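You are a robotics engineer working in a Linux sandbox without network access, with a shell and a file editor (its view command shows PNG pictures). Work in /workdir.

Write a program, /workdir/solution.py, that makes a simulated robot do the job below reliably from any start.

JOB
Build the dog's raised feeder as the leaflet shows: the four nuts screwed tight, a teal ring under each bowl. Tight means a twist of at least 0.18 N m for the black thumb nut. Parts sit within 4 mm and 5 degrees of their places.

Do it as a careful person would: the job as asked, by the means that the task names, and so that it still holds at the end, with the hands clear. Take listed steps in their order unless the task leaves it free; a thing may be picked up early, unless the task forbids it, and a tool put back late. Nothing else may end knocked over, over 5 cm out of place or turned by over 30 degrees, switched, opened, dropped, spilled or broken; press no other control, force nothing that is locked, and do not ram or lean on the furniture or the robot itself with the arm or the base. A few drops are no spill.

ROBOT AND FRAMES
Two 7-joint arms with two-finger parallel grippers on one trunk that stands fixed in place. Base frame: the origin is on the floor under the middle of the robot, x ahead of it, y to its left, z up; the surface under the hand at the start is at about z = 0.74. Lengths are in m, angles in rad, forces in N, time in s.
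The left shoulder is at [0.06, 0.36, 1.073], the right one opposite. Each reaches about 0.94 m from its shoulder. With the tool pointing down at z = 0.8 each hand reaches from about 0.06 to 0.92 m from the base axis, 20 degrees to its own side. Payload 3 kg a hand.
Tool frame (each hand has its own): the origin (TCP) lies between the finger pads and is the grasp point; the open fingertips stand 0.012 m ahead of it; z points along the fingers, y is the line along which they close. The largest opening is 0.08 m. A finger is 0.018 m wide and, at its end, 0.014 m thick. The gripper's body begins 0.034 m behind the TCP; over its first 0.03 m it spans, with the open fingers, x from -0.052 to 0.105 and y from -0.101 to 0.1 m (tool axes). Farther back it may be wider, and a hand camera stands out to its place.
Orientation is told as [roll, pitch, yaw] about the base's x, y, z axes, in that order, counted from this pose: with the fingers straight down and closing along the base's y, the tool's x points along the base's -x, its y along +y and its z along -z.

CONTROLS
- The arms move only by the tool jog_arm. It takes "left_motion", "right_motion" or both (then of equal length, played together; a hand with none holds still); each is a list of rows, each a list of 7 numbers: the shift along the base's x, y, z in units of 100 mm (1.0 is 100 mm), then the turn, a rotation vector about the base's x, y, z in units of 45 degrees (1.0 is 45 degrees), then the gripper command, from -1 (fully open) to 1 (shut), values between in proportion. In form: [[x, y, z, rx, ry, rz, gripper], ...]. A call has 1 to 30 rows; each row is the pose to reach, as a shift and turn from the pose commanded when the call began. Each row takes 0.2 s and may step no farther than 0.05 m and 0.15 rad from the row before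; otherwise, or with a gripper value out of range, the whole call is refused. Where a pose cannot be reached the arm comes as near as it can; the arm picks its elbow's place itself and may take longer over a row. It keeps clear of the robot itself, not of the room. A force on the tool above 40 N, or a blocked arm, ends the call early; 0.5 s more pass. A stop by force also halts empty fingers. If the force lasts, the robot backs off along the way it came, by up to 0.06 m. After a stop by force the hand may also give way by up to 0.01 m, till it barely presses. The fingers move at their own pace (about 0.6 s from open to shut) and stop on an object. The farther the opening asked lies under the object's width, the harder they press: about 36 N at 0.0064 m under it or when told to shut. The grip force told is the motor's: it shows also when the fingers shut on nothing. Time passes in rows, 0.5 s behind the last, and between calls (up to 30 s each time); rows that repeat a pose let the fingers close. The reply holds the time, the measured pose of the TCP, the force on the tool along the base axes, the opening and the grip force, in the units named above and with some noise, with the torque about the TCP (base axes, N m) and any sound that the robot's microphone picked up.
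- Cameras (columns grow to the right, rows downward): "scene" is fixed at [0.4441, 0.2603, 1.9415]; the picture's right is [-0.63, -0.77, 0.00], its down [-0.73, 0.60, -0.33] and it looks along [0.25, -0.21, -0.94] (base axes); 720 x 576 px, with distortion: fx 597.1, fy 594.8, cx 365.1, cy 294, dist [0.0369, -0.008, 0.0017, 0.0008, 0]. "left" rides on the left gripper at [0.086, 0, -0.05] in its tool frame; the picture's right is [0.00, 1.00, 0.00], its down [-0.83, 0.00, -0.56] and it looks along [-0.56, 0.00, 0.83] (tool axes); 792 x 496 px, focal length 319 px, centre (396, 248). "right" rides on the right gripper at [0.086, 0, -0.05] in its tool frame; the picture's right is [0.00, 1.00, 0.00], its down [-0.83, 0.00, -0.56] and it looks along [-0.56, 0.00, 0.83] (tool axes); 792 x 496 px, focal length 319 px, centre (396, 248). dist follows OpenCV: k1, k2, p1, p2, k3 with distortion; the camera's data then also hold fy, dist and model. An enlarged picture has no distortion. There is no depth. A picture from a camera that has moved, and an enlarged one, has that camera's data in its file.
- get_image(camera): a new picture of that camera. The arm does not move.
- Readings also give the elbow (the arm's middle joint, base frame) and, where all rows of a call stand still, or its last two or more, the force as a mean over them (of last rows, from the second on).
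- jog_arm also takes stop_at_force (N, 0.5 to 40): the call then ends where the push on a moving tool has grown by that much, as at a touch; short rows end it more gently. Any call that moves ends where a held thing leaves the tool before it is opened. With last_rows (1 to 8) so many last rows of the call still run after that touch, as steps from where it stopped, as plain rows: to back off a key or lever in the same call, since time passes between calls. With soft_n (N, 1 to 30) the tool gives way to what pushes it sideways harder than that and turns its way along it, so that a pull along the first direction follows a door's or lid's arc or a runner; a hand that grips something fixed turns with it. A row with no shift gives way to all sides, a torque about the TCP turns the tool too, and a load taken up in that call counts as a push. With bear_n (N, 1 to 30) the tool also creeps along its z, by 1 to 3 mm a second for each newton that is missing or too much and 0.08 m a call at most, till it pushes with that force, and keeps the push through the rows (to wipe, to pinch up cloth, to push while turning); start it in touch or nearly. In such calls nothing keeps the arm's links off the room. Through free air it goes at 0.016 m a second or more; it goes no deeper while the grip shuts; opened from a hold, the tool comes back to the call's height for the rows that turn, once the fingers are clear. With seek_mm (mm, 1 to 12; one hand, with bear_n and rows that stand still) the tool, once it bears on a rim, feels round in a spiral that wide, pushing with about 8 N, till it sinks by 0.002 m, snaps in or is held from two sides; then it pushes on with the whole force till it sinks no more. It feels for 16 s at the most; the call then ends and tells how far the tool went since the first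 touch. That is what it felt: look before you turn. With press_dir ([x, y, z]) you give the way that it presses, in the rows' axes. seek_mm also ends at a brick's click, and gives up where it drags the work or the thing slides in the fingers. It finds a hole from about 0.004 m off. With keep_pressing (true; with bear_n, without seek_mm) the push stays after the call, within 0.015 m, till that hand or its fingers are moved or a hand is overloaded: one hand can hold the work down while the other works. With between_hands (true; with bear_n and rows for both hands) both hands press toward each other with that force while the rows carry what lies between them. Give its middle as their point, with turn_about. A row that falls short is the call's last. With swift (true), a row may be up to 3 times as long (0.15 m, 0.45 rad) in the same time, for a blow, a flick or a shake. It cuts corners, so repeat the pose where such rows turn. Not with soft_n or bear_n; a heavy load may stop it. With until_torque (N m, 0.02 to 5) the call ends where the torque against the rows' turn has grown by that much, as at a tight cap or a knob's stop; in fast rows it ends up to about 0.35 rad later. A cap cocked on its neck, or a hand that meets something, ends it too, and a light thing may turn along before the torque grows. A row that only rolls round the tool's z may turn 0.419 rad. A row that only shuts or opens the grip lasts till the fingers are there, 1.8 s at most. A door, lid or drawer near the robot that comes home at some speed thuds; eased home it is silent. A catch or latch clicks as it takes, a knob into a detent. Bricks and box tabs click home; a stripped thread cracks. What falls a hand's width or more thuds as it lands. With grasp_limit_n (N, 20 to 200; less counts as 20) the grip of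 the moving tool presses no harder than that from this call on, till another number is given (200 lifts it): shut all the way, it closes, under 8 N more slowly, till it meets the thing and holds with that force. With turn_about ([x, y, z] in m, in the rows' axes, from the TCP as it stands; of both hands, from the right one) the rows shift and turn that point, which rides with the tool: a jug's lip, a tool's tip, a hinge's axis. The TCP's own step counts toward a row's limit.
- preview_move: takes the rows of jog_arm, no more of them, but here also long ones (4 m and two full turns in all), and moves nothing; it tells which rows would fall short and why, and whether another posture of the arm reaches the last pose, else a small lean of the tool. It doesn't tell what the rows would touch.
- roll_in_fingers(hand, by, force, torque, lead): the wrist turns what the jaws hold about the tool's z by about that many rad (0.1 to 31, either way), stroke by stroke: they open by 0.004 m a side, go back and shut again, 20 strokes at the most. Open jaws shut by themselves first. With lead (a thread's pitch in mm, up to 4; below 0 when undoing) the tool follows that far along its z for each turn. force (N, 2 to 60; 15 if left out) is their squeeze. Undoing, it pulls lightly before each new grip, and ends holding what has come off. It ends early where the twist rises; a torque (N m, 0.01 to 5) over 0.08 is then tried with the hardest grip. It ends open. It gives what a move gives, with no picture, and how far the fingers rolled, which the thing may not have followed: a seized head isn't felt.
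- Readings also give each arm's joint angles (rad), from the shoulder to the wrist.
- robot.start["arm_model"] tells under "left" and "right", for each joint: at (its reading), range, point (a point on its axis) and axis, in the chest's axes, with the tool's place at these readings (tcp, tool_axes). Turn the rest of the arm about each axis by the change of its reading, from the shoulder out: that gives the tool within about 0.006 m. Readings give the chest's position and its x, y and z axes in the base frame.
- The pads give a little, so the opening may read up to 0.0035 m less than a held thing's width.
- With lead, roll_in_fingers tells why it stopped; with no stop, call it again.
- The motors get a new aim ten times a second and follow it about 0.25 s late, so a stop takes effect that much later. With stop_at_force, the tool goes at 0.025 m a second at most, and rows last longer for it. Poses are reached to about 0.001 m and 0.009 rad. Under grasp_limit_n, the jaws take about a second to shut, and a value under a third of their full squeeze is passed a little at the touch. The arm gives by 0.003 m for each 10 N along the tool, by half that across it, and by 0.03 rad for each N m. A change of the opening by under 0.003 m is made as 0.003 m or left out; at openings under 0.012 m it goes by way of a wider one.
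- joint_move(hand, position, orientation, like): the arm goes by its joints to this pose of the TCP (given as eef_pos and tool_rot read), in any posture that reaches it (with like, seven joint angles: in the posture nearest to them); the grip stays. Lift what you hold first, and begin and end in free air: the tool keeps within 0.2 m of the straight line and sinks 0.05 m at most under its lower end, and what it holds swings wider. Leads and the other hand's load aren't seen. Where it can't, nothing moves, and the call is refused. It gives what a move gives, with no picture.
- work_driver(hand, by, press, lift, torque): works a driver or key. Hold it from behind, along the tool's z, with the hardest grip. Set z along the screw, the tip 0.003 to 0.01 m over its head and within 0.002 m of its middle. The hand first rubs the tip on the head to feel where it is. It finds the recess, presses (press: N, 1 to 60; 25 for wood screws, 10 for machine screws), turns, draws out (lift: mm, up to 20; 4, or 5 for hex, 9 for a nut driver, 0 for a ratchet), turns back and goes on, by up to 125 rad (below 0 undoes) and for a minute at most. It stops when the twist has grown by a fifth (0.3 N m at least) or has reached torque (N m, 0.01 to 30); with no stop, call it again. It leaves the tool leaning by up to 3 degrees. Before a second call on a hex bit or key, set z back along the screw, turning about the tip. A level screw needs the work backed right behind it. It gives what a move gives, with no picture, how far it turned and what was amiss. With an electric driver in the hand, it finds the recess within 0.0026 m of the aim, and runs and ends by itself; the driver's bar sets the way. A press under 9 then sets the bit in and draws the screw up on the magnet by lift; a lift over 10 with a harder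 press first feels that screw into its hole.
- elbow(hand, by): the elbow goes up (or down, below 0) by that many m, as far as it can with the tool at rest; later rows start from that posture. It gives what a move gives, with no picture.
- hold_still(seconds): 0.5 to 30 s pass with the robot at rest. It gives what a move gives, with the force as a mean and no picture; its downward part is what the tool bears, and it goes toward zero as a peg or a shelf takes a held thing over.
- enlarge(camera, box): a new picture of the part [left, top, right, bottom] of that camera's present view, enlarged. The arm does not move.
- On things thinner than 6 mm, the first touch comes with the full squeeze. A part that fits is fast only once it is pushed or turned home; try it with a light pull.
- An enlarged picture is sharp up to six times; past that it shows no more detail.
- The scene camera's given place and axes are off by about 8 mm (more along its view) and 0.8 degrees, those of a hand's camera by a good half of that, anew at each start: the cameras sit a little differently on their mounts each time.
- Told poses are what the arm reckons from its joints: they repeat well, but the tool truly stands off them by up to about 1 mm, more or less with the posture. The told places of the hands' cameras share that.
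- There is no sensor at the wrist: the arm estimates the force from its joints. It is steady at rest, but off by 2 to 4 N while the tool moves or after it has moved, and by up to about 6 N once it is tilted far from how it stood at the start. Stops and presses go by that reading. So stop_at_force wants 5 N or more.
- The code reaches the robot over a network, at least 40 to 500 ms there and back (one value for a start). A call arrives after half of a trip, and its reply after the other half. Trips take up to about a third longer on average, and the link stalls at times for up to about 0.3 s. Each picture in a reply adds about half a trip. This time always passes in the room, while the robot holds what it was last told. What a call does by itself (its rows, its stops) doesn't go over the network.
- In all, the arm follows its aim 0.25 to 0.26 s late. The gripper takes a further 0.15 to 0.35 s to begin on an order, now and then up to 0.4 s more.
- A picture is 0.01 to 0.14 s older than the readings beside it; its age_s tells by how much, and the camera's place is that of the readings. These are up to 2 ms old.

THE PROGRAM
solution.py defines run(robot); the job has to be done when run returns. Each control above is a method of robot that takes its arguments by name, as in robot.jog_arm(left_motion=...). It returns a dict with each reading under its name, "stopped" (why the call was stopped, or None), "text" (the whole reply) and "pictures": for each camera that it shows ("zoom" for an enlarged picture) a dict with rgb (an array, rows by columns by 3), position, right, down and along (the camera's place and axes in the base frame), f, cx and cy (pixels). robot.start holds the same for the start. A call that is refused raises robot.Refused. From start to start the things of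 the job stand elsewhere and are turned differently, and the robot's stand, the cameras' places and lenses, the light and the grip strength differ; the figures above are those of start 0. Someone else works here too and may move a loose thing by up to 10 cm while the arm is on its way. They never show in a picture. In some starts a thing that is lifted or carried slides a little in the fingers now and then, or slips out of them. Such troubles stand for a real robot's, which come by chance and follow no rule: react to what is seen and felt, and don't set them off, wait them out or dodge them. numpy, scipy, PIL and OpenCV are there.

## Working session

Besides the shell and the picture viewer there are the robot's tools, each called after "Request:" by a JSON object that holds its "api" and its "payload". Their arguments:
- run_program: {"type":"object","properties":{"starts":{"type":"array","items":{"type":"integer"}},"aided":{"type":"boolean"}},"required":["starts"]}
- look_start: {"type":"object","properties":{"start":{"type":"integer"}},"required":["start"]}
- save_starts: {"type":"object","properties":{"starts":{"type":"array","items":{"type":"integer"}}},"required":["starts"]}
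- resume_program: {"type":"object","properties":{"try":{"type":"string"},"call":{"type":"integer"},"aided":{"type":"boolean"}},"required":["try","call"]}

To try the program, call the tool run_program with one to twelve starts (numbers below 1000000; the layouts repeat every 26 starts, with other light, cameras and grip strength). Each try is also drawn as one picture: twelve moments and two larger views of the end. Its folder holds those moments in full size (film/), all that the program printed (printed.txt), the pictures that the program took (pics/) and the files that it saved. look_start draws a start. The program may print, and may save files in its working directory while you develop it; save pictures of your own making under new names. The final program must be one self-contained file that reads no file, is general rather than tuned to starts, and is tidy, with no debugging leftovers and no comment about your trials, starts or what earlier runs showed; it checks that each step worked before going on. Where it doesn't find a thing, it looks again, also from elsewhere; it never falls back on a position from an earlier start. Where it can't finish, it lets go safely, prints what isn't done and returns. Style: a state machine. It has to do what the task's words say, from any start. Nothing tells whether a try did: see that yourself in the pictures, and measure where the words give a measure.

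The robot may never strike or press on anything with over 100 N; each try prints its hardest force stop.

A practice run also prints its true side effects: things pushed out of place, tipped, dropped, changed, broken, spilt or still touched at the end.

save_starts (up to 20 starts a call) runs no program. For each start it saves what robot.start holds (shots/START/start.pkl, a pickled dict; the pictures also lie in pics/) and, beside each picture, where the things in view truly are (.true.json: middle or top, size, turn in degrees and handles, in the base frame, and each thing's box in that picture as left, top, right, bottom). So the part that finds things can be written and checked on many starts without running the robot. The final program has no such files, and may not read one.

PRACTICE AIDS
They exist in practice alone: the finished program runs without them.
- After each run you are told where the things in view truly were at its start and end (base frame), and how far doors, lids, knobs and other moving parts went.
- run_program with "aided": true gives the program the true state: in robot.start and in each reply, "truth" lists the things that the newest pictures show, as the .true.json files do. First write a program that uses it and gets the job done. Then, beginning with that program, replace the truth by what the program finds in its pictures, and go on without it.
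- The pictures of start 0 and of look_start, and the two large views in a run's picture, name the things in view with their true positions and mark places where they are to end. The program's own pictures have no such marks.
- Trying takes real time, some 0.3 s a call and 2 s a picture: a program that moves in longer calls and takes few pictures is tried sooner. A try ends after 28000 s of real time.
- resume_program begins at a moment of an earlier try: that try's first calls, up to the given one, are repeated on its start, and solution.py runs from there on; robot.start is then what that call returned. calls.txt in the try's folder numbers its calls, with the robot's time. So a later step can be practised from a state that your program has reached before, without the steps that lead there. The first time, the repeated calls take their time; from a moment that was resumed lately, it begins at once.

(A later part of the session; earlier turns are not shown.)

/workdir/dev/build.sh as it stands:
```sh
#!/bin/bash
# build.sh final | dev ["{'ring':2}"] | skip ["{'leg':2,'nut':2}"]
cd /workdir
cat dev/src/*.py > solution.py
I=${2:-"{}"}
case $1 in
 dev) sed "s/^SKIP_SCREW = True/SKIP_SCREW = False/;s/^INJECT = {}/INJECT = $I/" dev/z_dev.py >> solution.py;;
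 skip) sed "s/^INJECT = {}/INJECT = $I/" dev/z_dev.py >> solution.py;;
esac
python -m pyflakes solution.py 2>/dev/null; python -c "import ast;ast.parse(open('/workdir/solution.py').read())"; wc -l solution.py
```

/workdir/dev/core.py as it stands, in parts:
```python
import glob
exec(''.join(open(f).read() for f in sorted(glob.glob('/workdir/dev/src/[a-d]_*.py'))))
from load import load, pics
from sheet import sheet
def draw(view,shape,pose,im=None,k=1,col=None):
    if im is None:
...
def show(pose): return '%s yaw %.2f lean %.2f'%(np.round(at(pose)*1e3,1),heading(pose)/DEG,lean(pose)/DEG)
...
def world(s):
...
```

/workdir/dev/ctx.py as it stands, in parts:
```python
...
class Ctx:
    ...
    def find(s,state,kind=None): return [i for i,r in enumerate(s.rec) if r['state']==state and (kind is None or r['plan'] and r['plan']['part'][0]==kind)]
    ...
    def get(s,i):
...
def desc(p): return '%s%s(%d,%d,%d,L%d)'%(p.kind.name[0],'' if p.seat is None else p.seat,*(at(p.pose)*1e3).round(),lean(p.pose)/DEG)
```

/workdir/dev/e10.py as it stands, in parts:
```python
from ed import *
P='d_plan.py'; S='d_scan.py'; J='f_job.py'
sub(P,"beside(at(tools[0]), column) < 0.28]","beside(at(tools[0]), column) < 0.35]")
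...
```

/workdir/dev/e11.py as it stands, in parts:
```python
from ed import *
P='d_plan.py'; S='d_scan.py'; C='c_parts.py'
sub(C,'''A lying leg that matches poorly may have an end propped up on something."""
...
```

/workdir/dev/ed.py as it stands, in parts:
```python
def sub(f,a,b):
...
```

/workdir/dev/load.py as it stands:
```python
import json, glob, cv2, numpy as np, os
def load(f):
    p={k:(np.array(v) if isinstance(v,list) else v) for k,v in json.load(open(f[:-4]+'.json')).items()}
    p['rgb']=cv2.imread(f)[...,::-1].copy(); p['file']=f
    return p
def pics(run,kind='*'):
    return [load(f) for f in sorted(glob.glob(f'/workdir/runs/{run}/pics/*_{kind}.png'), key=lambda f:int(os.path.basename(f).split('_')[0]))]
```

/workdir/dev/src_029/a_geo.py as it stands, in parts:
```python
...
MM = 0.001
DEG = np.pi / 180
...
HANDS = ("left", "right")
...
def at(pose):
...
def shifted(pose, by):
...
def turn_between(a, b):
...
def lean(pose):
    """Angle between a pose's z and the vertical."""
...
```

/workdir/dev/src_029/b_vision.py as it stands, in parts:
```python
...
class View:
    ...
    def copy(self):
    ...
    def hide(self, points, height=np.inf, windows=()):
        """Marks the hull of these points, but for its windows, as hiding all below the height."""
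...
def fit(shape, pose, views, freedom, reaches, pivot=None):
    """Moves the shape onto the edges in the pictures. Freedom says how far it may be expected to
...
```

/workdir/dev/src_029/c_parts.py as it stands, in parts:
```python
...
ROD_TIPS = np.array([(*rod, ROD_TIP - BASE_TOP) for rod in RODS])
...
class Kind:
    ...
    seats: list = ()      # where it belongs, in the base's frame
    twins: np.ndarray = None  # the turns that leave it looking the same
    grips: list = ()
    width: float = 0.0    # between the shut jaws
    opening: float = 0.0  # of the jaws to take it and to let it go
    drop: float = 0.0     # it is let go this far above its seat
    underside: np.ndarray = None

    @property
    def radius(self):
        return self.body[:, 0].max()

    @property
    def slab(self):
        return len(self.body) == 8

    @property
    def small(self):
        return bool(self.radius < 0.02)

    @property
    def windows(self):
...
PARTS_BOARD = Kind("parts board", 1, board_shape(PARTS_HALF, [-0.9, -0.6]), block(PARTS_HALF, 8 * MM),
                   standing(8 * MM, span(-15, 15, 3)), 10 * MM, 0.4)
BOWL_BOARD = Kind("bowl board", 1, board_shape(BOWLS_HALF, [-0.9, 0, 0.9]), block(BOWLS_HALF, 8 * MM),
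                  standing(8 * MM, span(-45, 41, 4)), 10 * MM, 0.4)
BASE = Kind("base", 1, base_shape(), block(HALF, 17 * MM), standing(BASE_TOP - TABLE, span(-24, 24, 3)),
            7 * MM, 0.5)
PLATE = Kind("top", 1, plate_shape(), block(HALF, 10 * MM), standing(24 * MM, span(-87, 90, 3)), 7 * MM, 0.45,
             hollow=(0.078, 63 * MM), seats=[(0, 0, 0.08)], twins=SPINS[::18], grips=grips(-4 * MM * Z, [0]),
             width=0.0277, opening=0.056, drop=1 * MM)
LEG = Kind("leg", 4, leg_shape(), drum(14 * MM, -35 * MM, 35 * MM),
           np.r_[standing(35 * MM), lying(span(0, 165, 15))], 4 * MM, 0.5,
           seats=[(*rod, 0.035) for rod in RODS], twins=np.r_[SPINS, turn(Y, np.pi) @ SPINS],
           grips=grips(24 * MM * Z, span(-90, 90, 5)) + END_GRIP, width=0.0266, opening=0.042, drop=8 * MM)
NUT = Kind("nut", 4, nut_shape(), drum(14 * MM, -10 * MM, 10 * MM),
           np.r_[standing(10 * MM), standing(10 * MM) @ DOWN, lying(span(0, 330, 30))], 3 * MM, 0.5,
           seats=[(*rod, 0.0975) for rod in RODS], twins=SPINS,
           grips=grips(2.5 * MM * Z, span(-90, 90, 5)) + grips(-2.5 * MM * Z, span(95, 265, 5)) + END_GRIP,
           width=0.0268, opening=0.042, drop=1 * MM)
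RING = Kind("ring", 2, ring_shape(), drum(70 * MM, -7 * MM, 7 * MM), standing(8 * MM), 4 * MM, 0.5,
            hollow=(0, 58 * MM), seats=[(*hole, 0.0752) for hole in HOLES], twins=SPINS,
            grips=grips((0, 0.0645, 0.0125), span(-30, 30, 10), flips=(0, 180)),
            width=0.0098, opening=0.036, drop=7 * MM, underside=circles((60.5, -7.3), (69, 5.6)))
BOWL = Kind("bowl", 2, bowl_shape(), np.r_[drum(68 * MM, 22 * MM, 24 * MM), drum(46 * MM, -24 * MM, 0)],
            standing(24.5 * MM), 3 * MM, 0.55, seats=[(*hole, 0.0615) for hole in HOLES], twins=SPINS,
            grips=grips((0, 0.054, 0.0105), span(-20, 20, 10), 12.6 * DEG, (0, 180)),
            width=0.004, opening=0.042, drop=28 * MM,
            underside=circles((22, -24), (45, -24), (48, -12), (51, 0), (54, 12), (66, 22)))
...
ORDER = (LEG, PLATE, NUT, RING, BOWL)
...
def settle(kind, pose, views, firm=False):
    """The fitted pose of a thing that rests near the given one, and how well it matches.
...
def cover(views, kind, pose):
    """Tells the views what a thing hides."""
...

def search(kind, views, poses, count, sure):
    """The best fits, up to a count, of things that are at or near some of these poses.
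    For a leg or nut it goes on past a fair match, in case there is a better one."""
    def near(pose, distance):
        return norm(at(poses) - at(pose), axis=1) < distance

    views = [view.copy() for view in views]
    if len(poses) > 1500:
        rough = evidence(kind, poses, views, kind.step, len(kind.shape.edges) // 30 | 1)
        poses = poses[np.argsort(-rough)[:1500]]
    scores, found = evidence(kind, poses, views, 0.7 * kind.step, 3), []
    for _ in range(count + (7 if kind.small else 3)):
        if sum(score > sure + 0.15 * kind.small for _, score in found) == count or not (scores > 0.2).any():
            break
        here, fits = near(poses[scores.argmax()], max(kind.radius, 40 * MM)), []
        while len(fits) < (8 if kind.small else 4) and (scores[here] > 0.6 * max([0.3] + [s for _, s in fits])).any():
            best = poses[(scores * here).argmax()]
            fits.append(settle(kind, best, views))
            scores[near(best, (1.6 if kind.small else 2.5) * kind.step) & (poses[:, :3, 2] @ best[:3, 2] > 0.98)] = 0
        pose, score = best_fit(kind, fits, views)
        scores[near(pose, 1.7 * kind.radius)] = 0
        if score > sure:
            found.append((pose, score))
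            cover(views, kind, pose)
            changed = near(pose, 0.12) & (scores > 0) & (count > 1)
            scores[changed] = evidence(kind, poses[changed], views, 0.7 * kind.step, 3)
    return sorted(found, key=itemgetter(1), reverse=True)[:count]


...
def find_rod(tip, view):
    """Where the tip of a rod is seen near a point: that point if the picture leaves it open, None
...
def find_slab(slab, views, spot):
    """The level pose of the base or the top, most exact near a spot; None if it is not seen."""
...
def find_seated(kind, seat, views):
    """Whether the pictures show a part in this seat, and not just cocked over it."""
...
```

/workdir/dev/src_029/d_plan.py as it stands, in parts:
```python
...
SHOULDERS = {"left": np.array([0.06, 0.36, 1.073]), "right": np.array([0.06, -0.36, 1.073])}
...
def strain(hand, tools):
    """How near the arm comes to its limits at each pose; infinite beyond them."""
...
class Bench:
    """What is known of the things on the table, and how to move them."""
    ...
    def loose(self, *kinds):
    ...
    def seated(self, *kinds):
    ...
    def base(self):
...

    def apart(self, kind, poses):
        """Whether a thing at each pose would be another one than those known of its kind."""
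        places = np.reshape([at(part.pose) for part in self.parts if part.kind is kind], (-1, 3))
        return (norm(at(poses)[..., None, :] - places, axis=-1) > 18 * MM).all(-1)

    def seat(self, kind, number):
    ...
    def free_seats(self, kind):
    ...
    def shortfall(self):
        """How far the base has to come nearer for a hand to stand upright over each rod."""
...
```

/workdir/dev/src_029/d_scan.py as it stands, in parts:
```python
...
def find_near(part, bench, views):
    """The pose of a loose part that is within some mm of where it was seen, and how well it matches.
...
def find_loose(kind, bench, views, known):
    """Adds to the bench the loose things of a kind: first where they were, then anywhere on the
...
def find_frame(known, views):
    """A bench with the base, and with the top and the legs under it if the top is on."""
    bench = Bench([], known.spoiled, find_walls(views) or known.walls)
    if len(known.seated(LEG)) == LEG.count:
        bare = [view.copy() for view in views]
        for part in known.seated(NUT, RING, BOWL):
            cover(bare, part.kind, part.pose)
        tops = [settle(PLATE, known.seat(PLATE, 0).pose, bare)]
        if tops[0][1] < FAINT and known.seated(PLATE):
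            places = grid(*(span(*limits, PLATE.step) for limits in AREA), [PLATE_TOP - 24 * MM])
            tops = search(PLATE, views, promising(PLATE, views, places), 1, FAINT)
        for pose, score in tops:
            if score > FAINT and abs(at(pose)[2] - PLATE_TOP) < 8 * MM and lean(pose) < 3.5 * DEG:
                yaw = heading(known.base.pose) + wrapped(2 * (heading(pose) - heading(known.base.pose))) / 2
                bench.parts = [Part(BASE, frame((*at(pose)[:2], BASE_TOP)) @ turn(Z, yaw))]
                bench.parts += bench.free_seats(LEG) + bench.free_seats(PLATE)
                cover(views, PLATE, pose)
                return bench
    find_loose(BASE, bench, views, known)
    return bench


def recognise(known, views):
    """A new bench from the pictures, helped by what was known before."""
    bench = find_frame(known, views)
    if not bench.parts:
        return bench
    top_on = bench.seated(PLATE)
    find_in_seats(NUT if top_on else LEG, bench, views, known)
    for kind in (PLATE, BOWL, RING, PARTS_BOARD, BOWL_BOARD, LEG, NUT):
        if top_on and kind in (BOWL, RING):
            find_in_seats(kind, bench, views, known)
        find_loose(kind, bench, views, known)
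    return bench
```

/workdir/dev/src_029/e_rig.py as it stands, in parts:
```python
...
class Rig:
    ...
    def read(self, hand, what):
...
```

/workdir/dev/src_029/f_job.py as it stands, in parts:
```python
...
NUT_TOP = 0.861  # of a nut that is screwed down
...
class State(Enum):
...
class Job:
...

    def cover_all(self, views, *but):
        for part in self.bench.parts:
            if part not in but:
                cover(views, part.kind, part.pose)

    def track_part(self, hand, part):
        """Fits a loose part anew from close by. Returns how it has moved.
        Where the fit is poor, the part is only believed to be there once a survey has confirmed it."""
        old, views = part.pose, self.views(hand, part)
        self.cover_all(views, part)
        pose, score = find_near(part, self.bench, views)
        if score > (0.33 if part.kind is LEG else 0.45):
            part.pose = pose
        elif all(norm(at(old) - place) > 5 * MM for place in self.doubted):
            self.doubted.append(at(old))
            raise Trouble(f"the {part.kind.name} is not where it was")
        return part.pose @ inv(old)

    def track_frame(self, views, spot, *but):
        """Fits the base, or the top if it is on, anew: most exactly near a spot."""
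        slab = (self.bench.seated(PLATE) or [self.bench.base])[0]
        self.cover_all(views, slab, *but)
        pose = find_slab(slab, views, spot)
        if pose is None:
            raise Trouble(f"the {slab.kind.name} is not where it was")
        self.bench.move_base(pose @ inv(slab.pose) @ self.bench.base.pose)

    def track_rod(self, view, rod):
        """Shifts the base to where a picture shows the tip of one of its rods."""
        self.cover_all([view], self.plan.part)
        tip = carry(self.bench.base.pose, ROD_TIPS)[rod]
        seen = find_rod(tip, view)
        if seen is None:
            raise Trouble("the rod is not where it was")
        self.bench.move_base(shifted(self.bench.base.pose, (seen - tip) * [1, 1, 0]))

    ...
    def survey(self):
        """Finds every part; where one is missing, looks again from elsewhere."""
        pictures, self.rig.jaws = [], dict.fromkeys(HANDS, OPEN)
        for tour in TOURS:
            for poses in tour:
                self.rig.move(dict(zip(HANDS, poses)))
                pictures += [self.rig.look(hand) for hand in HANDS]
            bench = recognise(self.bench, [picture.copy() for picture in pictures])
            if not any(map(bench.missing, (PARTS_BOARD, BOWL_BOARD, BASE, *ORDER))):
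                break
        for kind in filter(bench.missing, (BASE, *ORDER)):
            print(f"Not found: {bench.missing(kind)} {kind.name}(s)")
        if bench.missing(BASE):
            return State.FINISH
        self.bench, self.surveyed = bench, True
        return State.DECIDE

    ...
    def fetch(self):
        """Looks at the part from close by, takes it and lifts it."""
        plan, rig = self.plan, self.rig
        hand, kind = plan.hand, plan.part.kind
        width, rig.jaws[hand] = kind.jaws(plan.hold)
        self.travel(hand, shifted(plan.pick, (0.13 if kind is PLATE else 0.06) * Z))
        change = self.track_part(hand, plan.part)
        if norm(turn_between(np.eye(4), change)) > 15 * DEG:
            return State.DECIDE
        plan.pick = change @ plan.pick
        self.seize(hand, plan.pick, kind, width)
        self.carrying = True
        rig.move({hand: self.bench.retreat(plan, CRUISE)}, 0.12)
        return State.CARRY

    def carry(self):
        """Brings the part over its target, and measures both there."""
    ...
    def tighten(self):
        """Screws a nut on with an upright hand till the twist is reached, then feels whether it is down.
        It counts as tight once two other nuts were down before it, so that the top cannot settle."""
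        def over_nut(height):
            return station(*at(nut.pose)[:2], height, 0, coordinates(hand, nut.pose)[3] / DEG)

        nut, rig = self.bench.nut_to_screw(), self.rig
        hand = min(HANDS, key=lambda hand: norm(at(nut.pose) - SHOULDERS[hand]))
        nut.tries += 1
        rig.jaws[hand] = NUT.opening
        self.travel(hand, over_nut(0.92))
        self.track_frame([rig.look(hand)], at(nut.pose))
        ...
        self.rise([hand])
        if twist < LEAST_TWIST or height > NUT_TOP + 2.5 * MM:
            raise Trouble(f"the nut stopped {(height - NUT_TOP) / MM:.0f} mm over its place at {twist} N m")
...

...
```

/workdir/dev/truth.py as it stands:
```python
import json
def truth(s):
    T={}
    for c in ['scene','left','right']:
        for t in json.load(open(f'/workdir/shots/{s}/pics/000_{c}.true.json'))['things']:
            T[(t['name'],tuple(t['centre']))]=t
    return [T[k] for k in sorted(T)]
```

```bash
cd /workdir/dev; export OMP_NUM_THREADS=1 OPENBLAS_NUM_THREADS=1; python - <<'E'
from ed import *
sub('d_scan.py','''                bench.parts += bench.free_seats(LEG) + bench.free_seats(PLATE)
                cover(views, PLATE, pose)
                return bench
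    find_loose(BASE, bench, views, known)
    return bench


def recognise(known, views):
    """A new bench from the pictures, helped by what was known before."""
    bench = find_frame(known, views)
    if not bench.parts:
        return bench
    top_on = bench.seated(PLATE)
''','''                bench.parts += bench.free_seats(LEG) + bench.free_seats(PLATE)
                return bench
    find_loose(BASE, bench, covered(views, []), known)
    return bench


def aligned(views, slab, hiding):
    """Each tool stands a little off its told pose. Returns copies of the two hands' alternating views,
    shifted hand by hand and then one by one till they agree about the slab."""
    views, bare = covered(views, []), covered(views, hiding)
    groups = [(slice(0, None, 2), 3 * MM), (slice(1, None, 2), 3 * MM)]
    for group, doubt in groups + [(slice(i, i + 1), 1.3 * MM) for i in range(len(views))]:
        reaches = doubt * np.array([2.3, 1.6, 1, 0.6, 0.4])
        pose, _ = fit(slab.kind.shape, slab.pose, bare[group], [doubt] * 3 + [0] * 3, reaches)
        for view in views[group] + bare[group]:
            view.eye = shifted(view.eye, at(slab.pose) - at(pose))
    return views


def recognise(known, views):
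    """A new bench from the pictures, helped by what was known before."""
    bench = find_frame(known, views)
    if not bench.parts:
        return bench
    views, top_on = aligned(views, bench.slab, known.seated(NUT, RING, BOWL)), bench.seated(PLATE)
    cover(views, bench.slab.kind, bench.slab.pose)
''')
sub('d_scan.py','''        bare = [view.copy() for view in views]
        for part in known.seated(NUT, RING, BOWL):
            cover(bare, part.kind, part.pose)
        tops = [settle(PLATE, known.seat(PLATE, 0).pose, bare)]
''','''        tops = [settle(PLATE, known.seat(PLATE, 0).pose, covered(views, known.seated(NUT, RING, BOWL)))]
''')
sub('c_parts.py','''def search(kind, views, poses, count, sure):''','''def covered(views, parts=()):
    """Copies of the views that know what these parts hide."""
    views = [copy.copy(view) for view in views]
    for part in parts:
        cover(views, part.kind, part.pose)
    return views


def search(kind, views, poses, count, sure):''')
sub('c_parts.py','''    views = [view.copy() for view in views]
    if len(poses)''','''    views = covered(views)
    if len(poses)''')
s=open('src/d_scan.py').read().replace('covered(views, [])','covered(views)'); open('src/d_scan.py','w').write(s)
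sub('d_plan.py','''    def apart(self, kind, poses):''','''    @property
    def slab(self):
        """What shows best where the frame stands: the base, or the top if it is on."""
        return (self.seated(PLATE) or [self.base])[0]

    def apart(self, kind, poses):''')
sub('f_job.py','''        slab = (self.bench.seated(PLATE) or [self.bench.base])[0]
''','''        slab = self.bench.slab
''')
sub('f_job.py','recognise(self.bench, [picture.copy() for picture in pictures])','recognise(self.bench, pictures)')
sub('f_job.py','''        change = self.track_part(hand, plan.part)
        if norm(turn_between(np.eye(4), change)) > 15 * DEG:
            return State.DECIDE
        plan.pick = change @ plan.pick
''','''        planned, plan.pick = plan.pick, self.track_part(hand, plan.part) @ plan.pick
        too_far = norm(at(plan.pick) - at(planned)) > 2 * MM and np.isinf(strain(hand, plan.pick[None])[0])
        if too_far or norm(turn_between(planned, plan.pick)) > 15 * DEG:
            return State.DECIDE
''')
sub('f_job.py','height > NUT_TOP + 2.5 * MM','height > NUT_TOP + 3.5 * MM')
E
grep -n "copy" src/*.py
python - <<'E'
from core import *
o=[]
for s in range(26):
    B=Bench(world(s)); tips=carry(B.base.pose,ROD_TIPS)
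    d=np.min([norm((tips-sh)[:,:2],axis=1) for sh in SHOULDERS.values()],0).max(); o.append((round(d,3),s,round(B.shortfall(),3)))
print(sorted(o))
E
```

```text
src/a_geo.py:2:import copy
src/b_vision.py:50:        piece = copy.copy(self)
src/b_vision.py:123:    def copy(self):
src/b_vision.py:124:        return copy.copy(self)
src/c_parts.py:286:    views = [copy.copy(view) for view in views]
src/f_job.py:319:            self.track_frame([views[0].copy()], at(target.pose))
[(np.float64(0.81), 2, np.float64(0.021)), (np.float64(0.81), 18, np.float64(0.021)), (np.float64(0.826), 0, np.float64(0.038)), (np.float64(0.826), 1, np.float64(0.038)), (np.float64(0.826), 4, np.float64(0.038)), (np.float64(0.826), 6, np.float64(0.038)), (np.float64(0.826), 7, np.float64(0.038)), (np.float64(0.826), 8, np.float64(0.038)), (np.float64(0.826), 9, np.float64(0.038)), (np.float64(0.826), 10, np.float64(0.038)), (np.float64(0.826), 11, np.float64(0.038)), (np.float64(0.826), 13, np.float64(0.038)), (np.float64(0.826), 15, np.float64(0.038)), (np.float64(0.826), 17, np.float64(0.038)), (np.float64(0.826), 19, np.float64(0.038)), (np.float64(0.826), 21, np.float64(0.038)), (np.float64(0.826), 22, np.float64(0.038)), (np.float64(0.826), 24, np.float64(0.038)), (np.float64(0.826), 25, np.float64(0.038)), (np.float64(0.844), 3, np.float64(0.06)), (np.float64(0.844), 5, np.float64(0.06)), (np.float64(0.844), 12, np.float64(0.06)), (np.float64(0.844), 16, np.float64(0.06)), (np.float64(0.844), 20, np.float64(0.06)), (np.float64(0.844), 23, np.float64(0.06)), (np.float64(0.873), 14, np.float64(0.088))]
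```

```bash
cd /workdir/dev; export OMP_NUM_THREADS=1 OPENBLAS_NUM_THREADS=1; python - <<'E'
from ed import *
sub('b_vision.py','''    def copy(self):
        return copy.copy(self)

''','')
sub('f_job.py','''    def cover_all(self, views, *but):
        for part in self.bench.parts:
            if part not in but:
                cover(views, part.kind, part.pose)
''','''    def masked(self, views, *but):
        """The views, knowing what all parts but these hide."""
        return covered(views, [part for part in self.bench.parts if part not in but])
''')
sub('f_job.py','''        old, views = part.pose, self.views(hand, part)
        self.cover_all(views, part)
        pose, score = find_near(part, self.bench, views)
''','''        old, views = part.pose, self.masked(self.views(hand, part), part)
        pose, score = find_near(part, self.bench, views)
''')
sub('f_job.py','''        self.cover_all(views, slab, *but)
        pose = find_slab(slab, views, spot)
''','''        pose = find_slab(slab, self.masked(views, slab, *but), spot)
''')
sub('f_job.py','''        self.cover_all([view], self.plan.part)
        tip = carry(self.bench.base.pose, ROD_TIPS)[rod]
        seen = find_rod(tip, view)
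''','''        tip = carry(self.bench.base.pose, ROD_TIPS)[rod]
        seen = find_rod(tip, self.masked([view], self.plan.part)[0])
''')
sub('f_job.py','''            self.track_frame([views[0].copy()], at(target.pose))
            self.cover_all(views, target)
            if not find_seated(kind, target.pose, views):
''','''            self.track_frame(views[:1], at(target.pose))
            if not find_seated(kind, target.pose, self.masked(views, target)):
''')
s=open('core.py').read().replace("from load import load, pics","View.copy=lambda s:copy.copy(s)\nfrom load import load, pics",1); open('core.py','w').write(s)
E
grep -n "cover_all\|\.copy()" src/*.py; diff <(cat src_029/*.py) <(cat src/*.py)
```

```text
220,222d219
<     def copy(self):
<         return copy.copy(self)
< 
650a648,655
> def covered(views, parts=()):
>     """Copies of the views that know what these parts hide."""
>     views = [copy.copy(view) for view in views]
>     for part in parts:
>         cover(views, part.kind, part.pose)
>     return views
> 
> 
657c662
<     views = [view.copy() for view in views]
---
>     views = covered(views)
934a940,944
>     @property
>     def slab(self):
>         """What shows best where the frame stands: the base, or the top if it is on."""
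>         return (self.seated(PLATE) or [self.base])[0]
> 
1244,1247c1254
<         bare = [view.copy() for view in views]
<         for part in known.seated(NUT, RING, BOWL):
<             cover(bare, part.kind, part.pose)
<         tops = [settle(PLATE, known.seat(PLATE, 0).pose, bare)]
---
>         tops = [settle(PLATE, known.seat(PLATE, 0).pose, covered(views, known.seated(NUT, RING, BOWL)))]
1256d1262
<                 cover(views, PLATE, pose)
1258c1264
<     find_loose(BASE, bench, views, known)
---
>     find_loose(BASE, bench, covered(views), known)
1261a1268,1280
> def aligned(views, slab, hiding):
>     """Each tool stands a little off its told pose. Returns copies of the two hands' alternating views,
>     shifted hand by hand and then one by one till they agree about the slab."""
>     views, bare = covered(views), covered(views, hiding)
>     groups = [(slice(0, None, 2), 3 * MM), (slice(1, None, 2), 3 * MM)]
>     for group, doubt in groups + [(slice(i, i + 1), 1.3 * MM) for i in range(len(views))]:
>         reaches = doubt * np.array([2.3, 1.6, 1, 0.6, 0.4])
>         pose, _ = fit(slab.kind.shape, slab.pose, bare[group], [doubt] * 3 + [0] * 3, reaches)
>         for view in views[group] + bare[group]:
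>             view.eye = shifted(view.eye, at(slab.pose) - at(pose))
>     return views
> 
> 
1267c1286,1287
<     top_on = bench.seated(PLATE)
---
>     views, top_on = aligned(views, bench.slab, known.seated(NUT, RING, BOWL)), bench.seated(PLATE)
>     cover(views, bench.slab.kind, bench.slab.pose)
1523,1526c1543,1545
<     def cover_all(self, views, *but):
<         for part in self.bench.parts:
<             if part not in but:
<                 cover(views, part.kind, part.pose)
---
>     def masked(self, views, *but):
>         """The views, knowing what all parts but these hide."""
>         return covered(views, [part for part in self.bench.parts if part not in but])
1531,1532c1550
<         old, views = part.pose, self.views(hand, part)
<         self.cover_all(views, part)
---
>         old, views = part.pose, self.masked(self.views(hand, part), part)
1543,1545c1561,1562
<         slab = (self.bench.seated(PLATE) or [self.bench.base])[0]
<         self.cover_all(views, slab, *but)
<         pose = find_slab(slab, views, spot)
---
>         slab = self.bench.slab
>         pose = find_slab(slab, self.masked(views, slab, *but), spot)
1552d1568
<         self.cover_all([view], self.plan.part)
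1554c1570
<         seen = find_rod(tip, view)
---
>         seen = find_rod(tip, self.masked([view], self.plan.part)[0])
1576c1592
<             bench = recognise(self.bench, [picture.copy() for picture in pictures])
---
>             bench = recognise(self.bench, pictures)
1632,1633c1648,1650
<         change = self.track_part(hand, plan.part)
<         if norm(turn_between(np.eye(4), change)) > 15 * DEG:
---
>         planned, plan.pick = plan.pick, self.track_part(hand, plan.part) @ plan.pick
>         too_far = norm(at(plan.pick) - at(planned)) > 2 * MM and np.isinf(strain(hand, plan.pick[None])[0])
>         if too_far or norm(turn_between(planned, plan.pick)) > 15 * DEG:
1635d1651
<         plan.pick = change @ plan.pick
1724,1726c1740,1741
<             self.track_frame([views[0].copy()], at(target.pose))
<             self.cover_all(views, target)
<             if not find_seated(kind, target.pose, views):
---
>             self.track_frame(views[:1], at(target.pose))
>             if not find_seated(kind, target.pose, self.masked(views, target)):
1753c1768
<         if twist < LEAST_TWIST or height > NUT_TOP + 2.5 * MM:
---
>         if twist < LEAST_TWIST or height > NUT_TOP + 3.5 * MM:
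```

```bash
cd /workdir/dev; export OMP_NUM_THREADS=1 OPENBLAS_NUM_THREADS=1; sed -i "s#glob.glob('/workdir/dev/src/\[a-d\]_\*.py')#glob.glob('/workdir/dev/'+__import__('os').environ.get('SRC','src')+'/[a-d]_*.py')#" core.py; head -3 core.py; cat > t_surv.py <<'E'
from ctx import *
import sys,time
cv2.setNumThreads(1)
out={}
for f in sorted(glob.glob('/workdir/runs/*/rec.pkl')):
    run=f.split('/')[-2]
    if run[:3]<'018': continue
    C=Ctx(run)
    for i in C.find('survey'):
        try: B,P,V=C.get(i)
        except Exception as e: print(run,i,'skip',repr(e)); continue
        if len(V)<8 or [v.hand for v in V[:2]]!=list(HANDS): print(run,i,'odd',len(V)); continue
        t=time.time()
        for n in (8,20,24):
            if n>len(V): break
            b=recognise(B,[v.copy() for v in V[:n]])
            if not any(map(b.missing,(PARTS_BOARD,BOWL_BOARD,BASE,*ORDER))): break
        out[run,i]=(min(n,len(V)),[(p.kind.name,p.seat,at(p.pose),lean(p.pose)) for p in b.parts])
        print(run,i,n,len(V),len(b.parts),'%.0fs'%(time.time()-t),flush=True)
        pickle.dump(out,open(sys.argv[1],'wb'))
E
ls ../runs/*/rec.pkl | wc -l
(SRC=src_029 python t_surv.py old.pkl > old.txt 2>&1 &) ; (python t_surv.py new.pkl > new.txt 2>&1 &); sleep 240; paste old.txt new.txt | column -t | head -70
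```

```text
import glob
exec(''.join(open(f).read() for f in sorted(glob.glob('/workdir/dev/'+__import__('os').environ.get('SRC','src')+'/[a-d]_*.py'))))
View.copy=lambda s:copy.copy(s)
46bash: column: command not found
```

```bash
cd /workdir/dev; sleep 420; paste old.txt new.txt; pgrep -f t_surv
```

```text
018_start107 1 8 8 16 26s	018_start107 1 8 8 16 26s
018_start107 20 8 8 16 2s	018_start107 20 8 8 16 3s
018_start107 88 8 8 16 4s	018_start107 88 8 8 16 4s
018_start107 92 8 8 16 4s	018_start107 92 8 8 16 5s
018_start107 96 8 8 16 4s	018_start107 96 8 8 16 5s
018_start107 100 8 8 16 4s	018_start107 100 8 8 16 5s
018_start107 104 8 8 16 4s	018_start107 104 8 8 16 5s
018_start107 121 8 8 16 4s	018_start107 121 8 8 16 5s
018_start115 1 8 8 16 37s	018_start115 1 8 8 16 36s
018_start115 32 8 8 16 3s	018_start115 32 8 8 16 3s
018_start115 39 8 8 16 3s	018_start115 39 8 8 16 3s
018_start115 69 8 8 16 6s	018_start115 69 8 8 16 5s
018_start115 80 8 8 16 5s	018_start115 80 8 8 16 5s
018_start115 84 8 8 16 6s	018_start115 84 8 8 16 5s
018_start115 88 8 8 16 6s	018_start115 88 8 8 16 5s
018_start115 121 8 8 16 5s	018_start115 121 8 8 16 4s
018_start116 1 8 8 16 25s	018_start116 1 8 8 16 23s
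018_start116 11 8 8 16 6s	018_start116 11 8 8 16 5s
018_start116 30 8 24 16 5s	018_start116 30 8 24 16 5s
018_start116 54 8 8 16 6s	018_start116 54 8 8 16 6s
018_start118 1 8 8 16 25s	018_start118 1 8 8 16 22s
018_start118 27 8 24 16 6s	018_start118 27 8 24 16 8s
018_start121 1 8 8 16 21s	018_start121 1 8 8 16 22s
018_start121 87 8 8 16 4s	018_start121 87 8 8 16 5s
018_start124 1 8 8 16 29s	018_start124 1 8 8 16 25s
018_start124 85 8 8 16 4s	018_start124 85 8 8 16 5s
018_start124 106 8 8 16 2s	018_start124 106 8 8 16 5s
018_start83 1 8 8 16 23s	018_start83 1 8 8 16 23s
018_start83 97 8 8 16 4s	018_start83 97 8 8 16 5s
018_start90 1 8 8 16 33s	018_start90 1 8 8 16 29s
018_start90 5 8 8 16 8s	018_start90 5 8 8 16 9s
018_start90 106 8 8 16 4s	018_start90 106 8 8 16 6s
019_start130 1 8 8 16 24s	019_start130 1 8 8 16 25s
019_start130 6 8 8 16 7s	019_start130 6 8 8 16 7s
019_start130 15 24 24 15 96s	019_start130 15 24 24 15 97s
019_start130 24 24 24 14 104s	019_start130 24 24 24 14 99s
12246
12248
```

```bash
cd /workdir/dev; sleep 575; paste old.txt new.txt | tail -n +38
```

```text
019_start130 47 24 24 15 112s	019_start130 47 24 24 15 101s
019_start130 54 20 20 16 58s	019_start130 54 24 20 15 63s
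019_start133 1 8 8 16 30s	019_start133 1 8 8 16 27s
019_start133 6 8 8 16 6s	019_start133 6 8 8 16 6s
019_start133 15 8 8 16 3s	019_start133 15 8 8 16 3s
019_start133 20 8 8 16 7s	019_start133 20 8 8 16 7s
019_start133 24 8 8 16 6s	019_start133 24 8 8 16 6s
019_start133 53 8 8 16 3s	019_start133 53 8 8 16 3s
019_start138 1 8 8 16 24s	019_start138 1 8 8 16 26s
019_start138 11 20 20 16 38s	019_start138 11 20 20 16 37s
019_start138 16 20 20 16 18s	019_start138 16 20 20 16 18s
019_start138 26 20 24 16 32s	019_start138 26 20 24 16 33s
019_start138 45 8 8 16 10s	019_start138 45 8 8 16 9s
019_start138 50 8 24 16 4s	019_start138 50 8 24 16 4s
019_start144 1 8 8 16 25s	019_start144 1 8 8 16 25s
019_start144 10 8 8 16 3s	019_start144 10 8 8 16 3s
019_start144 19 8 8 16 3s	019_start144 19 8 8 16 3s
019_start144 45 8 8 16 10s	019_start144 45 8 8 16 11s
019_start144 50 8 8 16 10s	019_start144 50 8 8 16 11s
019_start150 1 8 8 16 29s	019_start150 1 8 8 16 29s
019_start150 6 8 8 16 7s	019_start150 6 8 8 16 7s
019_start150 11 8 8 16 6s	019_start150 11 8 8 16 7s
019_start150 15 8 8 16 4s	019_start150 15 8 8 16 4s
019_start150 29 8 8 16 4s	019_start150 29 8 8 16 4s
019_start150 38 8 8 16 11s	019_start150 38 8 8 16 12s
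019_start150 42 8 8 16 4s	019_start150 42 8 8 16 4s
019_start150 59 8 8 16 6s	019_start150 59 8 8 16 6s
019_start150 71 8 8 16 3s	019_start150 71 8 8 16 3s
019_start153 1 8 8 16 23s	019_start153 1 8 8 16 24s
019_start153 11 8 8 16 6s	019_start153 11 8 8 16 6s
019_start153 16 8 8 16 7s	019_start153 16 8 8 16 7s
019_start153 26 8 8 16 6s	019_start153 26 8 8 16 6s
019_start153 53 8 8 16 10s	019_start153 53 8 8 16 11s
023_start171 1 8 8 16 24s	023_start171 1 8 8 16 25s
	023_start171 65 8 8 16 6s
	023_start171 72 8 8 16 6s
	023_start171 82 8 8 16 6s
```

```bash
cd /workdir/dev; while pgrep -f "t_surv.py" >/dev/null; do sleep 10; done; echo finished
```

```text
Still running in the background as job /tmp/bash_jobs.1000/f0fe2efcb23b (pid 12299).
```

```bash
cd /workdir/dev; python - <<'E'
import pickle,numpy as np
A,B=(pickle.load(open(f,'rb')) for f in ('old.pkl','new.pkl')); print(len(A),len(B))
d=lambda p:'%s%s(%d,%d,%d,L%d)'%(p[0],'' if p[1] is None else p[1],*(p[2]*1e3).round(),np.degrees(p[3]))
def only(P,Q): return [d(p) for p in P if not any(q[:2]==p[:2] and np.linalg.norm(p[2]-q[2])<0.005 and abs(np.sin(p[3])-np.sin(q[3]))<.1 for q in Q)]
for k in A:
    (n,P),(m,Q)=A[k],B[k]
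    if n!=m or only(P,Q) or only(Q,P): print(k,n,m,len(P),len(Q),'old',only(P,Q),'new',only(Q,P))
E
```

```text
149 149
('018_start115', 121) 8 8 16 16 old ['parts board(764,435,748,L0)'] new ['parts board(764,433,743,L0)']
('019_start130', 54) 20 20 16 15 old ['leg(887,-314,740,L90)'] new []
('028_start174', 55) 8 24 16 14 old ['nut(604,284,758,L0)', 'nut(629,264,752,L0)'] new []
```

```bash
cd /workdir/dev; export OMP_NUM_THREADS=1 OPENBLAS_NUM_THREADS=1; grep -n -A3 "SURVEY" ../runs/019_start130/log.txt | tail -12 | cut -c1-330; grep -n -B6 -A3 "SURVEY" ../runs/028_start174/log.txt | tail -42 | cut -c1-300; cat > t_x.py <<'E'
from ctx import *
C=Ctx('028_start174'); B,P,V=C.get(55); print(len(V),[desc(p) for p in B.parts])
b=find_frame(B,V); print([desc(p) for p in b.parts],show(b.slab.pose))
U=aligned(V,b.slab,B.seated(NUT,RING,BOWL))
for u,v in zip(U,V): print(v.hand,((at(u.eye)-at(v.eye))*1e3).round(1))
ims=[draw(u,b.slab.kind.shape,b.slab.pose) for u in U]
cv2.imwrite('s1.png',np.vstack([np.hstack(ims[i:i+2]) for i in (0,2,4)]))
for n in B.loose(NUT): print(desc(n),[round(settle(NUT,n.pose,W)[1],2) for W in (V,U)])
E
python t_x.py
```

```text
63-   odd: [] 
64-   true: [('whi', [659, 331, 761], 90), ('whi', [354, 264, 13], 90)]
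--
98:SURVEY t661 c301
99-   seated leg True 0.8 0.9 [ 1.  -0.2  1.8] err [-0.4 -0.1  1.4] tilt 0/0.0
100-   seated leg True 0.8 0.86 [0.5 0.1 0.9] err [-0.  -0.1  0.5] tilt 0/0.1
101-   found 8 BA(726,79,761) l1(795,240,796) l2(657,-81,796) TO(763,483,772) b(846,-197,772) b(852,-407,772) r(605,-254,756) r(647,-445,752,L5) PA(763,435,748) BO(746,-276,748) l(659,330,762,L90) n(566,234,750) n(734,-318,758) n(749,335,758) n(600,342,758) 
--
121:SURVEY t792 c360
122-   seated leg True 0.78 0.91 [0.4 0.8 0.7] err [ 0.7 -0.3  0.3] tilt 180/0.1
123-   seated leg True 0.77 0.9 [0.8 0.2 1.4] err [ 0.  -0.1  1. ] tilt 0/0.3
124-   seated leg True 0.74 0.85 [ 0.9 -0.1  0.7] err [-0.1 -0.2  0.3] tilt 0/0.2
88-FETCH t401 c240 left top [0.768 0.447 0.772] -> 0 [0.74  0.04  0.841] cost 1.3 tilt 0
89-   part top score 0.87 moved [-0.4  0.8  0. ] err [1.3 0.5 0. ] tilt 0/0.0 dyaw -0.3
90-   DROPPED at [0.756 0.272 0.96 ]
91-TROUBLE carry injected drop t419 c249
92-RECOVER t419 c249
93:SURVEY t421 c250
94-   seated leg True 0.84 0.85 [-0.1  0.4  1.6] err [ 0.9 -0.5  1.2] tilt 0/0.2
95-   seated leg True 0.84 0.84 [0.6 0.2 1.9] err [ 0.6 -0.5  1.5] tilt 0/0.3
96-   seated leg True 0.76 0.83 [0.5 0.7 1.4] err [ 1.4 -0.1  1. ] tilt 0/0.3
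--
123-   frame 0.62 moved [-0.  -0.2  0. ] 0.03 err [ 0.2  0.2 -0.4] tilt 0/0.0 dyaw 0.3
124-   seated top True 0.79 0.67 [-0.1  0.1  0.6] err [0.1 0.2 0.2] tilt 0/0.2 dyaw 0.3
125-FETCH t576 c308 left nut [0.58  0.137 0.75 ] -> 1 [0.812 0.198 0.858] cost 2.1 tilt 5
126-   part nut score -0.10 moved [-0.7  1.3  0. ] err [-18.4 -73.3   0. ] tilt 0/0.0
127-TROUBLE fetch the nut is not where it was t583 c312
128-RECOVER t583 c312
129:SURVEY t588 c314
130-   found 8 BA(740,39,761) l0(672,200,796) l1(812,198,796) l2(669,-120,796) l3(809,-122,796) TO0(740,39,841) b(824,-247,772) b(832,-435,772) r(669,-403,756) r(669,-247,756) PA(769,399,748) BO(747,-326,748) n(647,283,758) n(604,284,758) n(744,307,758) n(599,213,750) 
131-   odd: [] 
132-   true: []
--
177-   seated ring True 0.99 0.99 [ 0.4 -0.5  0.4] err [1.2 0.2 0.2] tilt 0/0.1
178-FETCH t794 c447 right bowl [ 0.832 -0.435  0.772] -> 1 [ 0.741 -0.038  0.822] cost 5.0 tilt 13
179-   part bowl score 0.82 moved [-0.7 -0.9  0. ] err [ 1.1 -0.8  0.5] tilt 0/0.0
180-   DROPPED at [ 0.759 -0.089  0.923]
181-TROUBLE carry injected drop t815 c457
182-RECOVER t815 c457
183:SURVEY t818 c459
184-   seated ring True 0.89 0.98 [ 0.3 -0.8  2.1] err [ 0.7 -0.1  1.9] tilt 0/0.4
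185-   found 8 BA(742,40,761) l0(673,201,796) l1(813,199,796) l2(670,-119,796) l3(810,-121,796) TO0(742,40,841) n0(673,201,858) n1(813,199,858) n2(670,-119,858) n3(810,-121,858) b(824,-247,772) b(744,-52,852,L28) r0(742,118,836) r1(741,-38,836) PA(769,399,748) BO(747,-326,748) 
186-   odd: [('bowl', 'err [ 1.4 -0.2  1.1] tilt 28/28.3')] 
--
199-   seated bowl True 0.96 0.91 [-0.3  0.  -0.1] err [ 0.3 -0.   0. ] tilt 0/0.1
200-FETCH t896 c505 right bowl [ 0.824 -0.247  0.772] -> 0 [0.742 0.118 0.822] cost 5.1 tilt 13
201-   part bowl score 0.94 moved [ 0.5 -0.2  0. ] err [ 1.5 -0.3  0.5] tilt 0/0.0
202-   DROPPED at [0.688 0.11  0.96 ]
203-TROUBLE carry injected drop t919 c515
204-RECOVER t919 c515
205:SURVEY t920 c516
206-   seated bowl True 0.89 0.9 [-0.1  0.3  1.2] err [ 0.7 -0.1  1.3] tilt 0/0.2
207-   found 8 BA(740,40,761) l0(673,201,796) l1(813,198,796) l2(667,-119,796) l3(807,-122,796) TO0(740,40,841) n0(673,201,858) n1(813,198,858) n2(667,-119,858) n3(807,-122,858) b1(739,-38,822) b(727,120,853,L29) r0(741,118,836) r1(739,-38,836) PA(769,399,748) BO(747,-326,748) 
208-   odd: [('bowl', 'err [0.3 0.4 0.6] tilt 29/29.2')] 
24 ['b(740,40,761,L0)', 'l0(673,201,796,L0)', 'l1(813,199,796,L0)', 'l2(668,-119,796,L0)', 't(767,448,772,L0)', 'b(824,-247,772,L0)', 'b(832,-435,772,L0)', 'r(669,-403,756,L0)', 'r(668,-247,756,L0)', 'p(768,399,748,L0)', 'b(747,-326,748,L0)', 'n(580,137,750,L0)', 'n(605,283,758,L0)', 'n(646,283,758,L0)', 'l3(808,-121,796,L0)', 'n(743,306,758,L0)']
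['b(740,39,761,L0)'] [740.2  39.3 760.6] yaw -0.73 lean 0.00
left [ 0.3  0.7 -1.4]
right [-0.3 -0.5 -1.2]
left [-0.1  0.6 -0.8]
right [-0.4 -0.5 -0.5]
left [ 0.2  0.7 -1.1]
right [-0.5 -0.4 -0.9]
left [ 0.3  0.3 -0.6]
right [ 0.1 -0.5 -0.1]
left [ 0.2  0.7 -0.9]
right [-0.3 -0.3 -0.4]
left [ 0.1  0.8 -1.4]
right [-0.4 -0.4 -1.1]
left [ 0.4  0.5 -1.2]
right [-0.4 -0.7 -0.7]
left [ 0.1  0.3 -0.3]
right [-0.2 -0.4 -0.1]
left [ 0.2  0.3 -0.3]
right [-0.1 -0.3 -0.5]
left [ 0.5  0.3 -0.2]
right [-0.1 -0.6 -0.3]
left [ 0.1  0.1 -0.6]
right [-0.2 -0.3 -0.2]
left [ 1.  -0.  -0.6]
right [ 0.1 -0.2  0.2]
n(580,137,750,L0) [np.float64(0.8), np.float64(0.8)]
n(605,283,758,L0) [np.float64(0.41), np.float64(0.41)]
n(646,283,758,L0) [np.float64(0.59), np.float64(0.59)]
n(743,306,758,L0) [np.float64(-0.04), np.float64(-0.04)]
```

View /workdir/dev/s1.png

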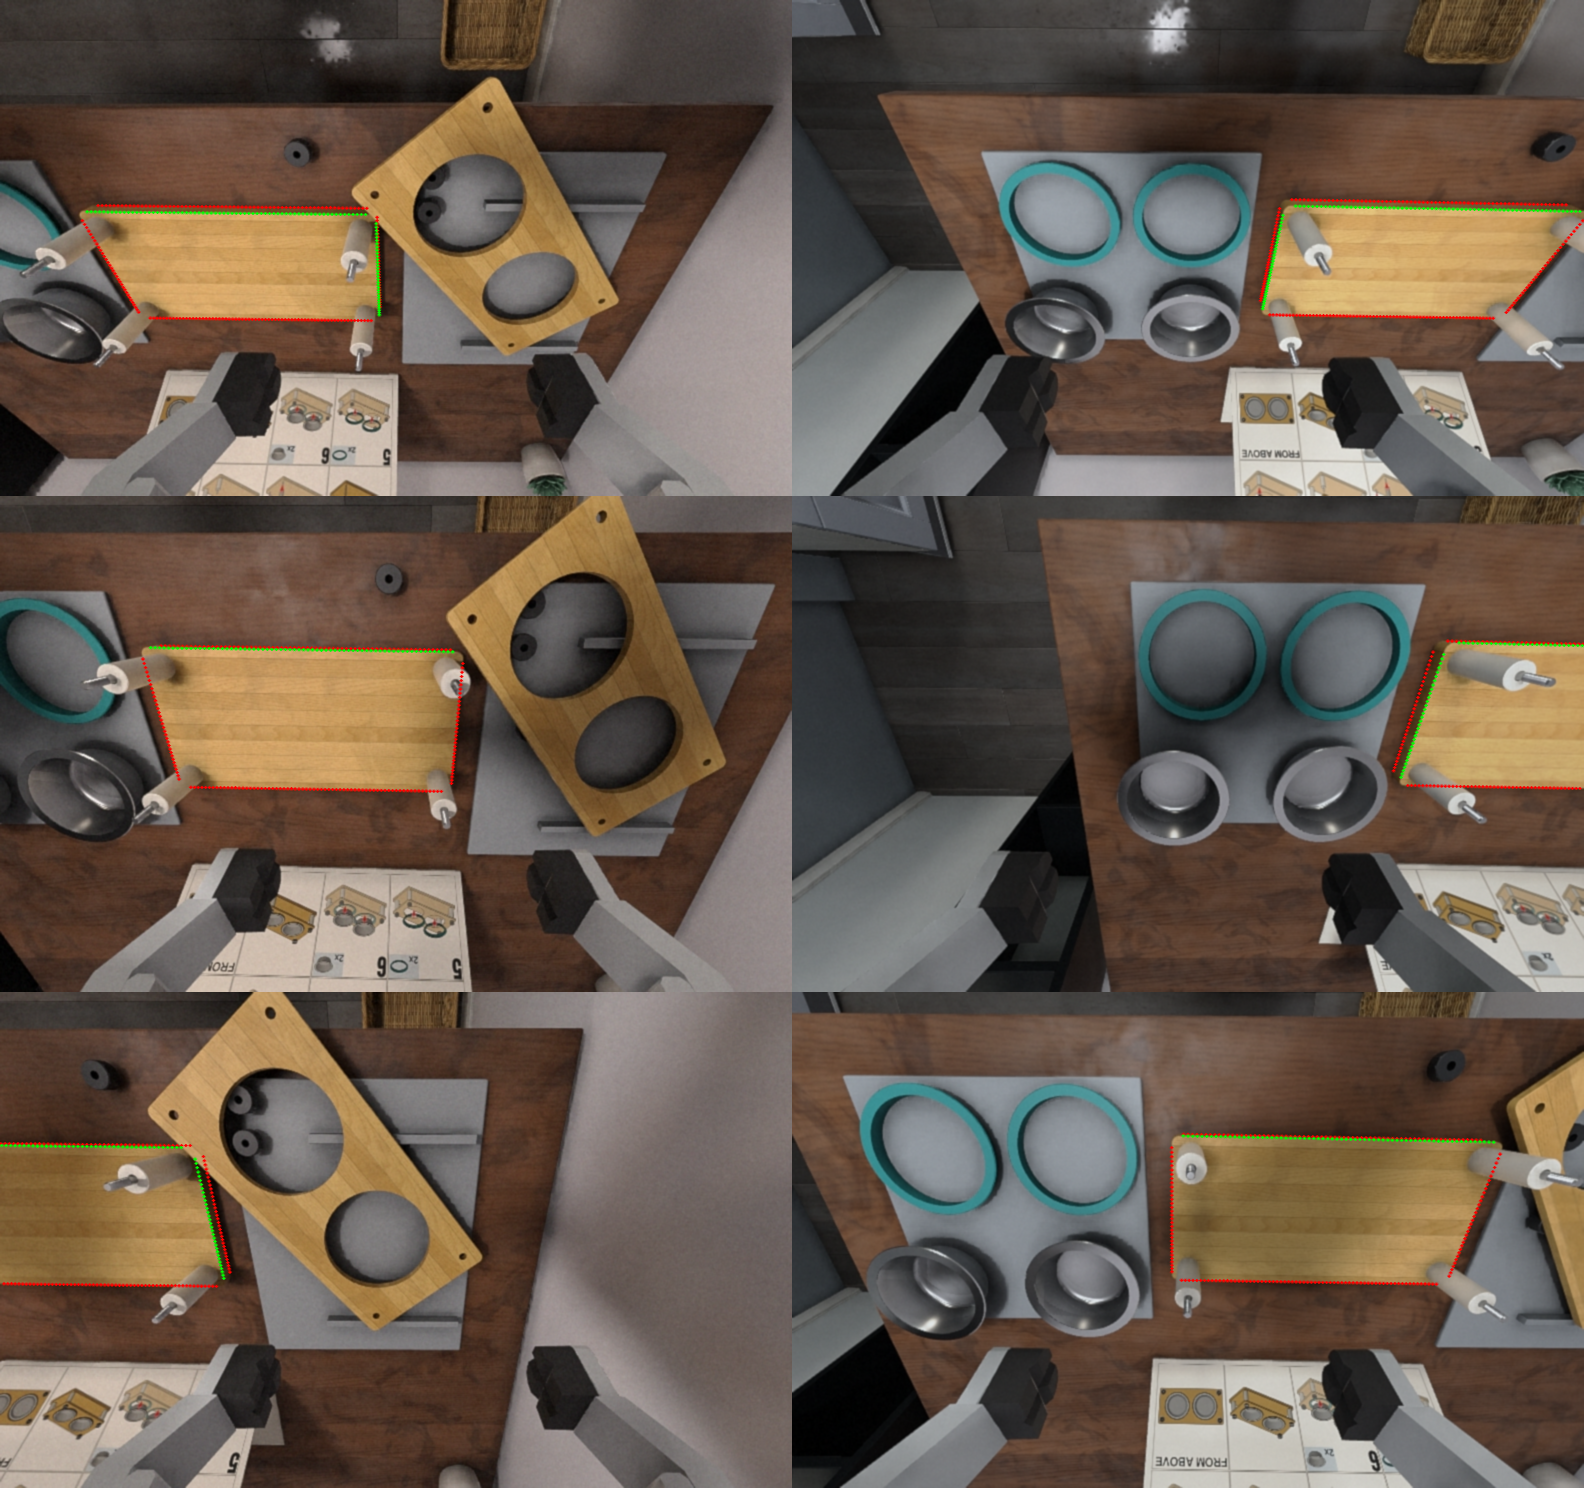

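```bash
cd /workdir/dev; export OMP_NUM_THREADS=1 OPENBLAS_NUM_THREADS=1; (python fake.py 0 | tail -3) & (python fake.py 13 0.04 | tail -4); wait; ./build.sh final; awk 'length>120{print FILENAME": "FNR}' ../solution.py; cp ../solution.py final_031.py; rm -rf src_031; cp -r src src_031
```

```text
tighten: the nut stopped -2 mm over its place at 0.0 N m
0 calls 314 troubles 1 [] {'CAL': 1, 'SUR': 3, 'DEC': 25, 'FET': 15, 'CAR': 15, 'LOW': 15, 'REL': 15, 'DRA': 1, 'TIG': 7, 'REC': 1, 'FIN': 1}
fetch: the fingers missed the ring
survey: no
lower: the held thing left the tool
13 calls 504 troubles 15 [] {'CAL': 1, 'SUR': 16, 'DEC': 36, 'FET': 20, 'CAR': 20, 'LOW': 20, 'REL': 13, 'REC': 15, 'DRA': 1, 'TIG': 13, 'FIN': 1}
1799 solution.py
```

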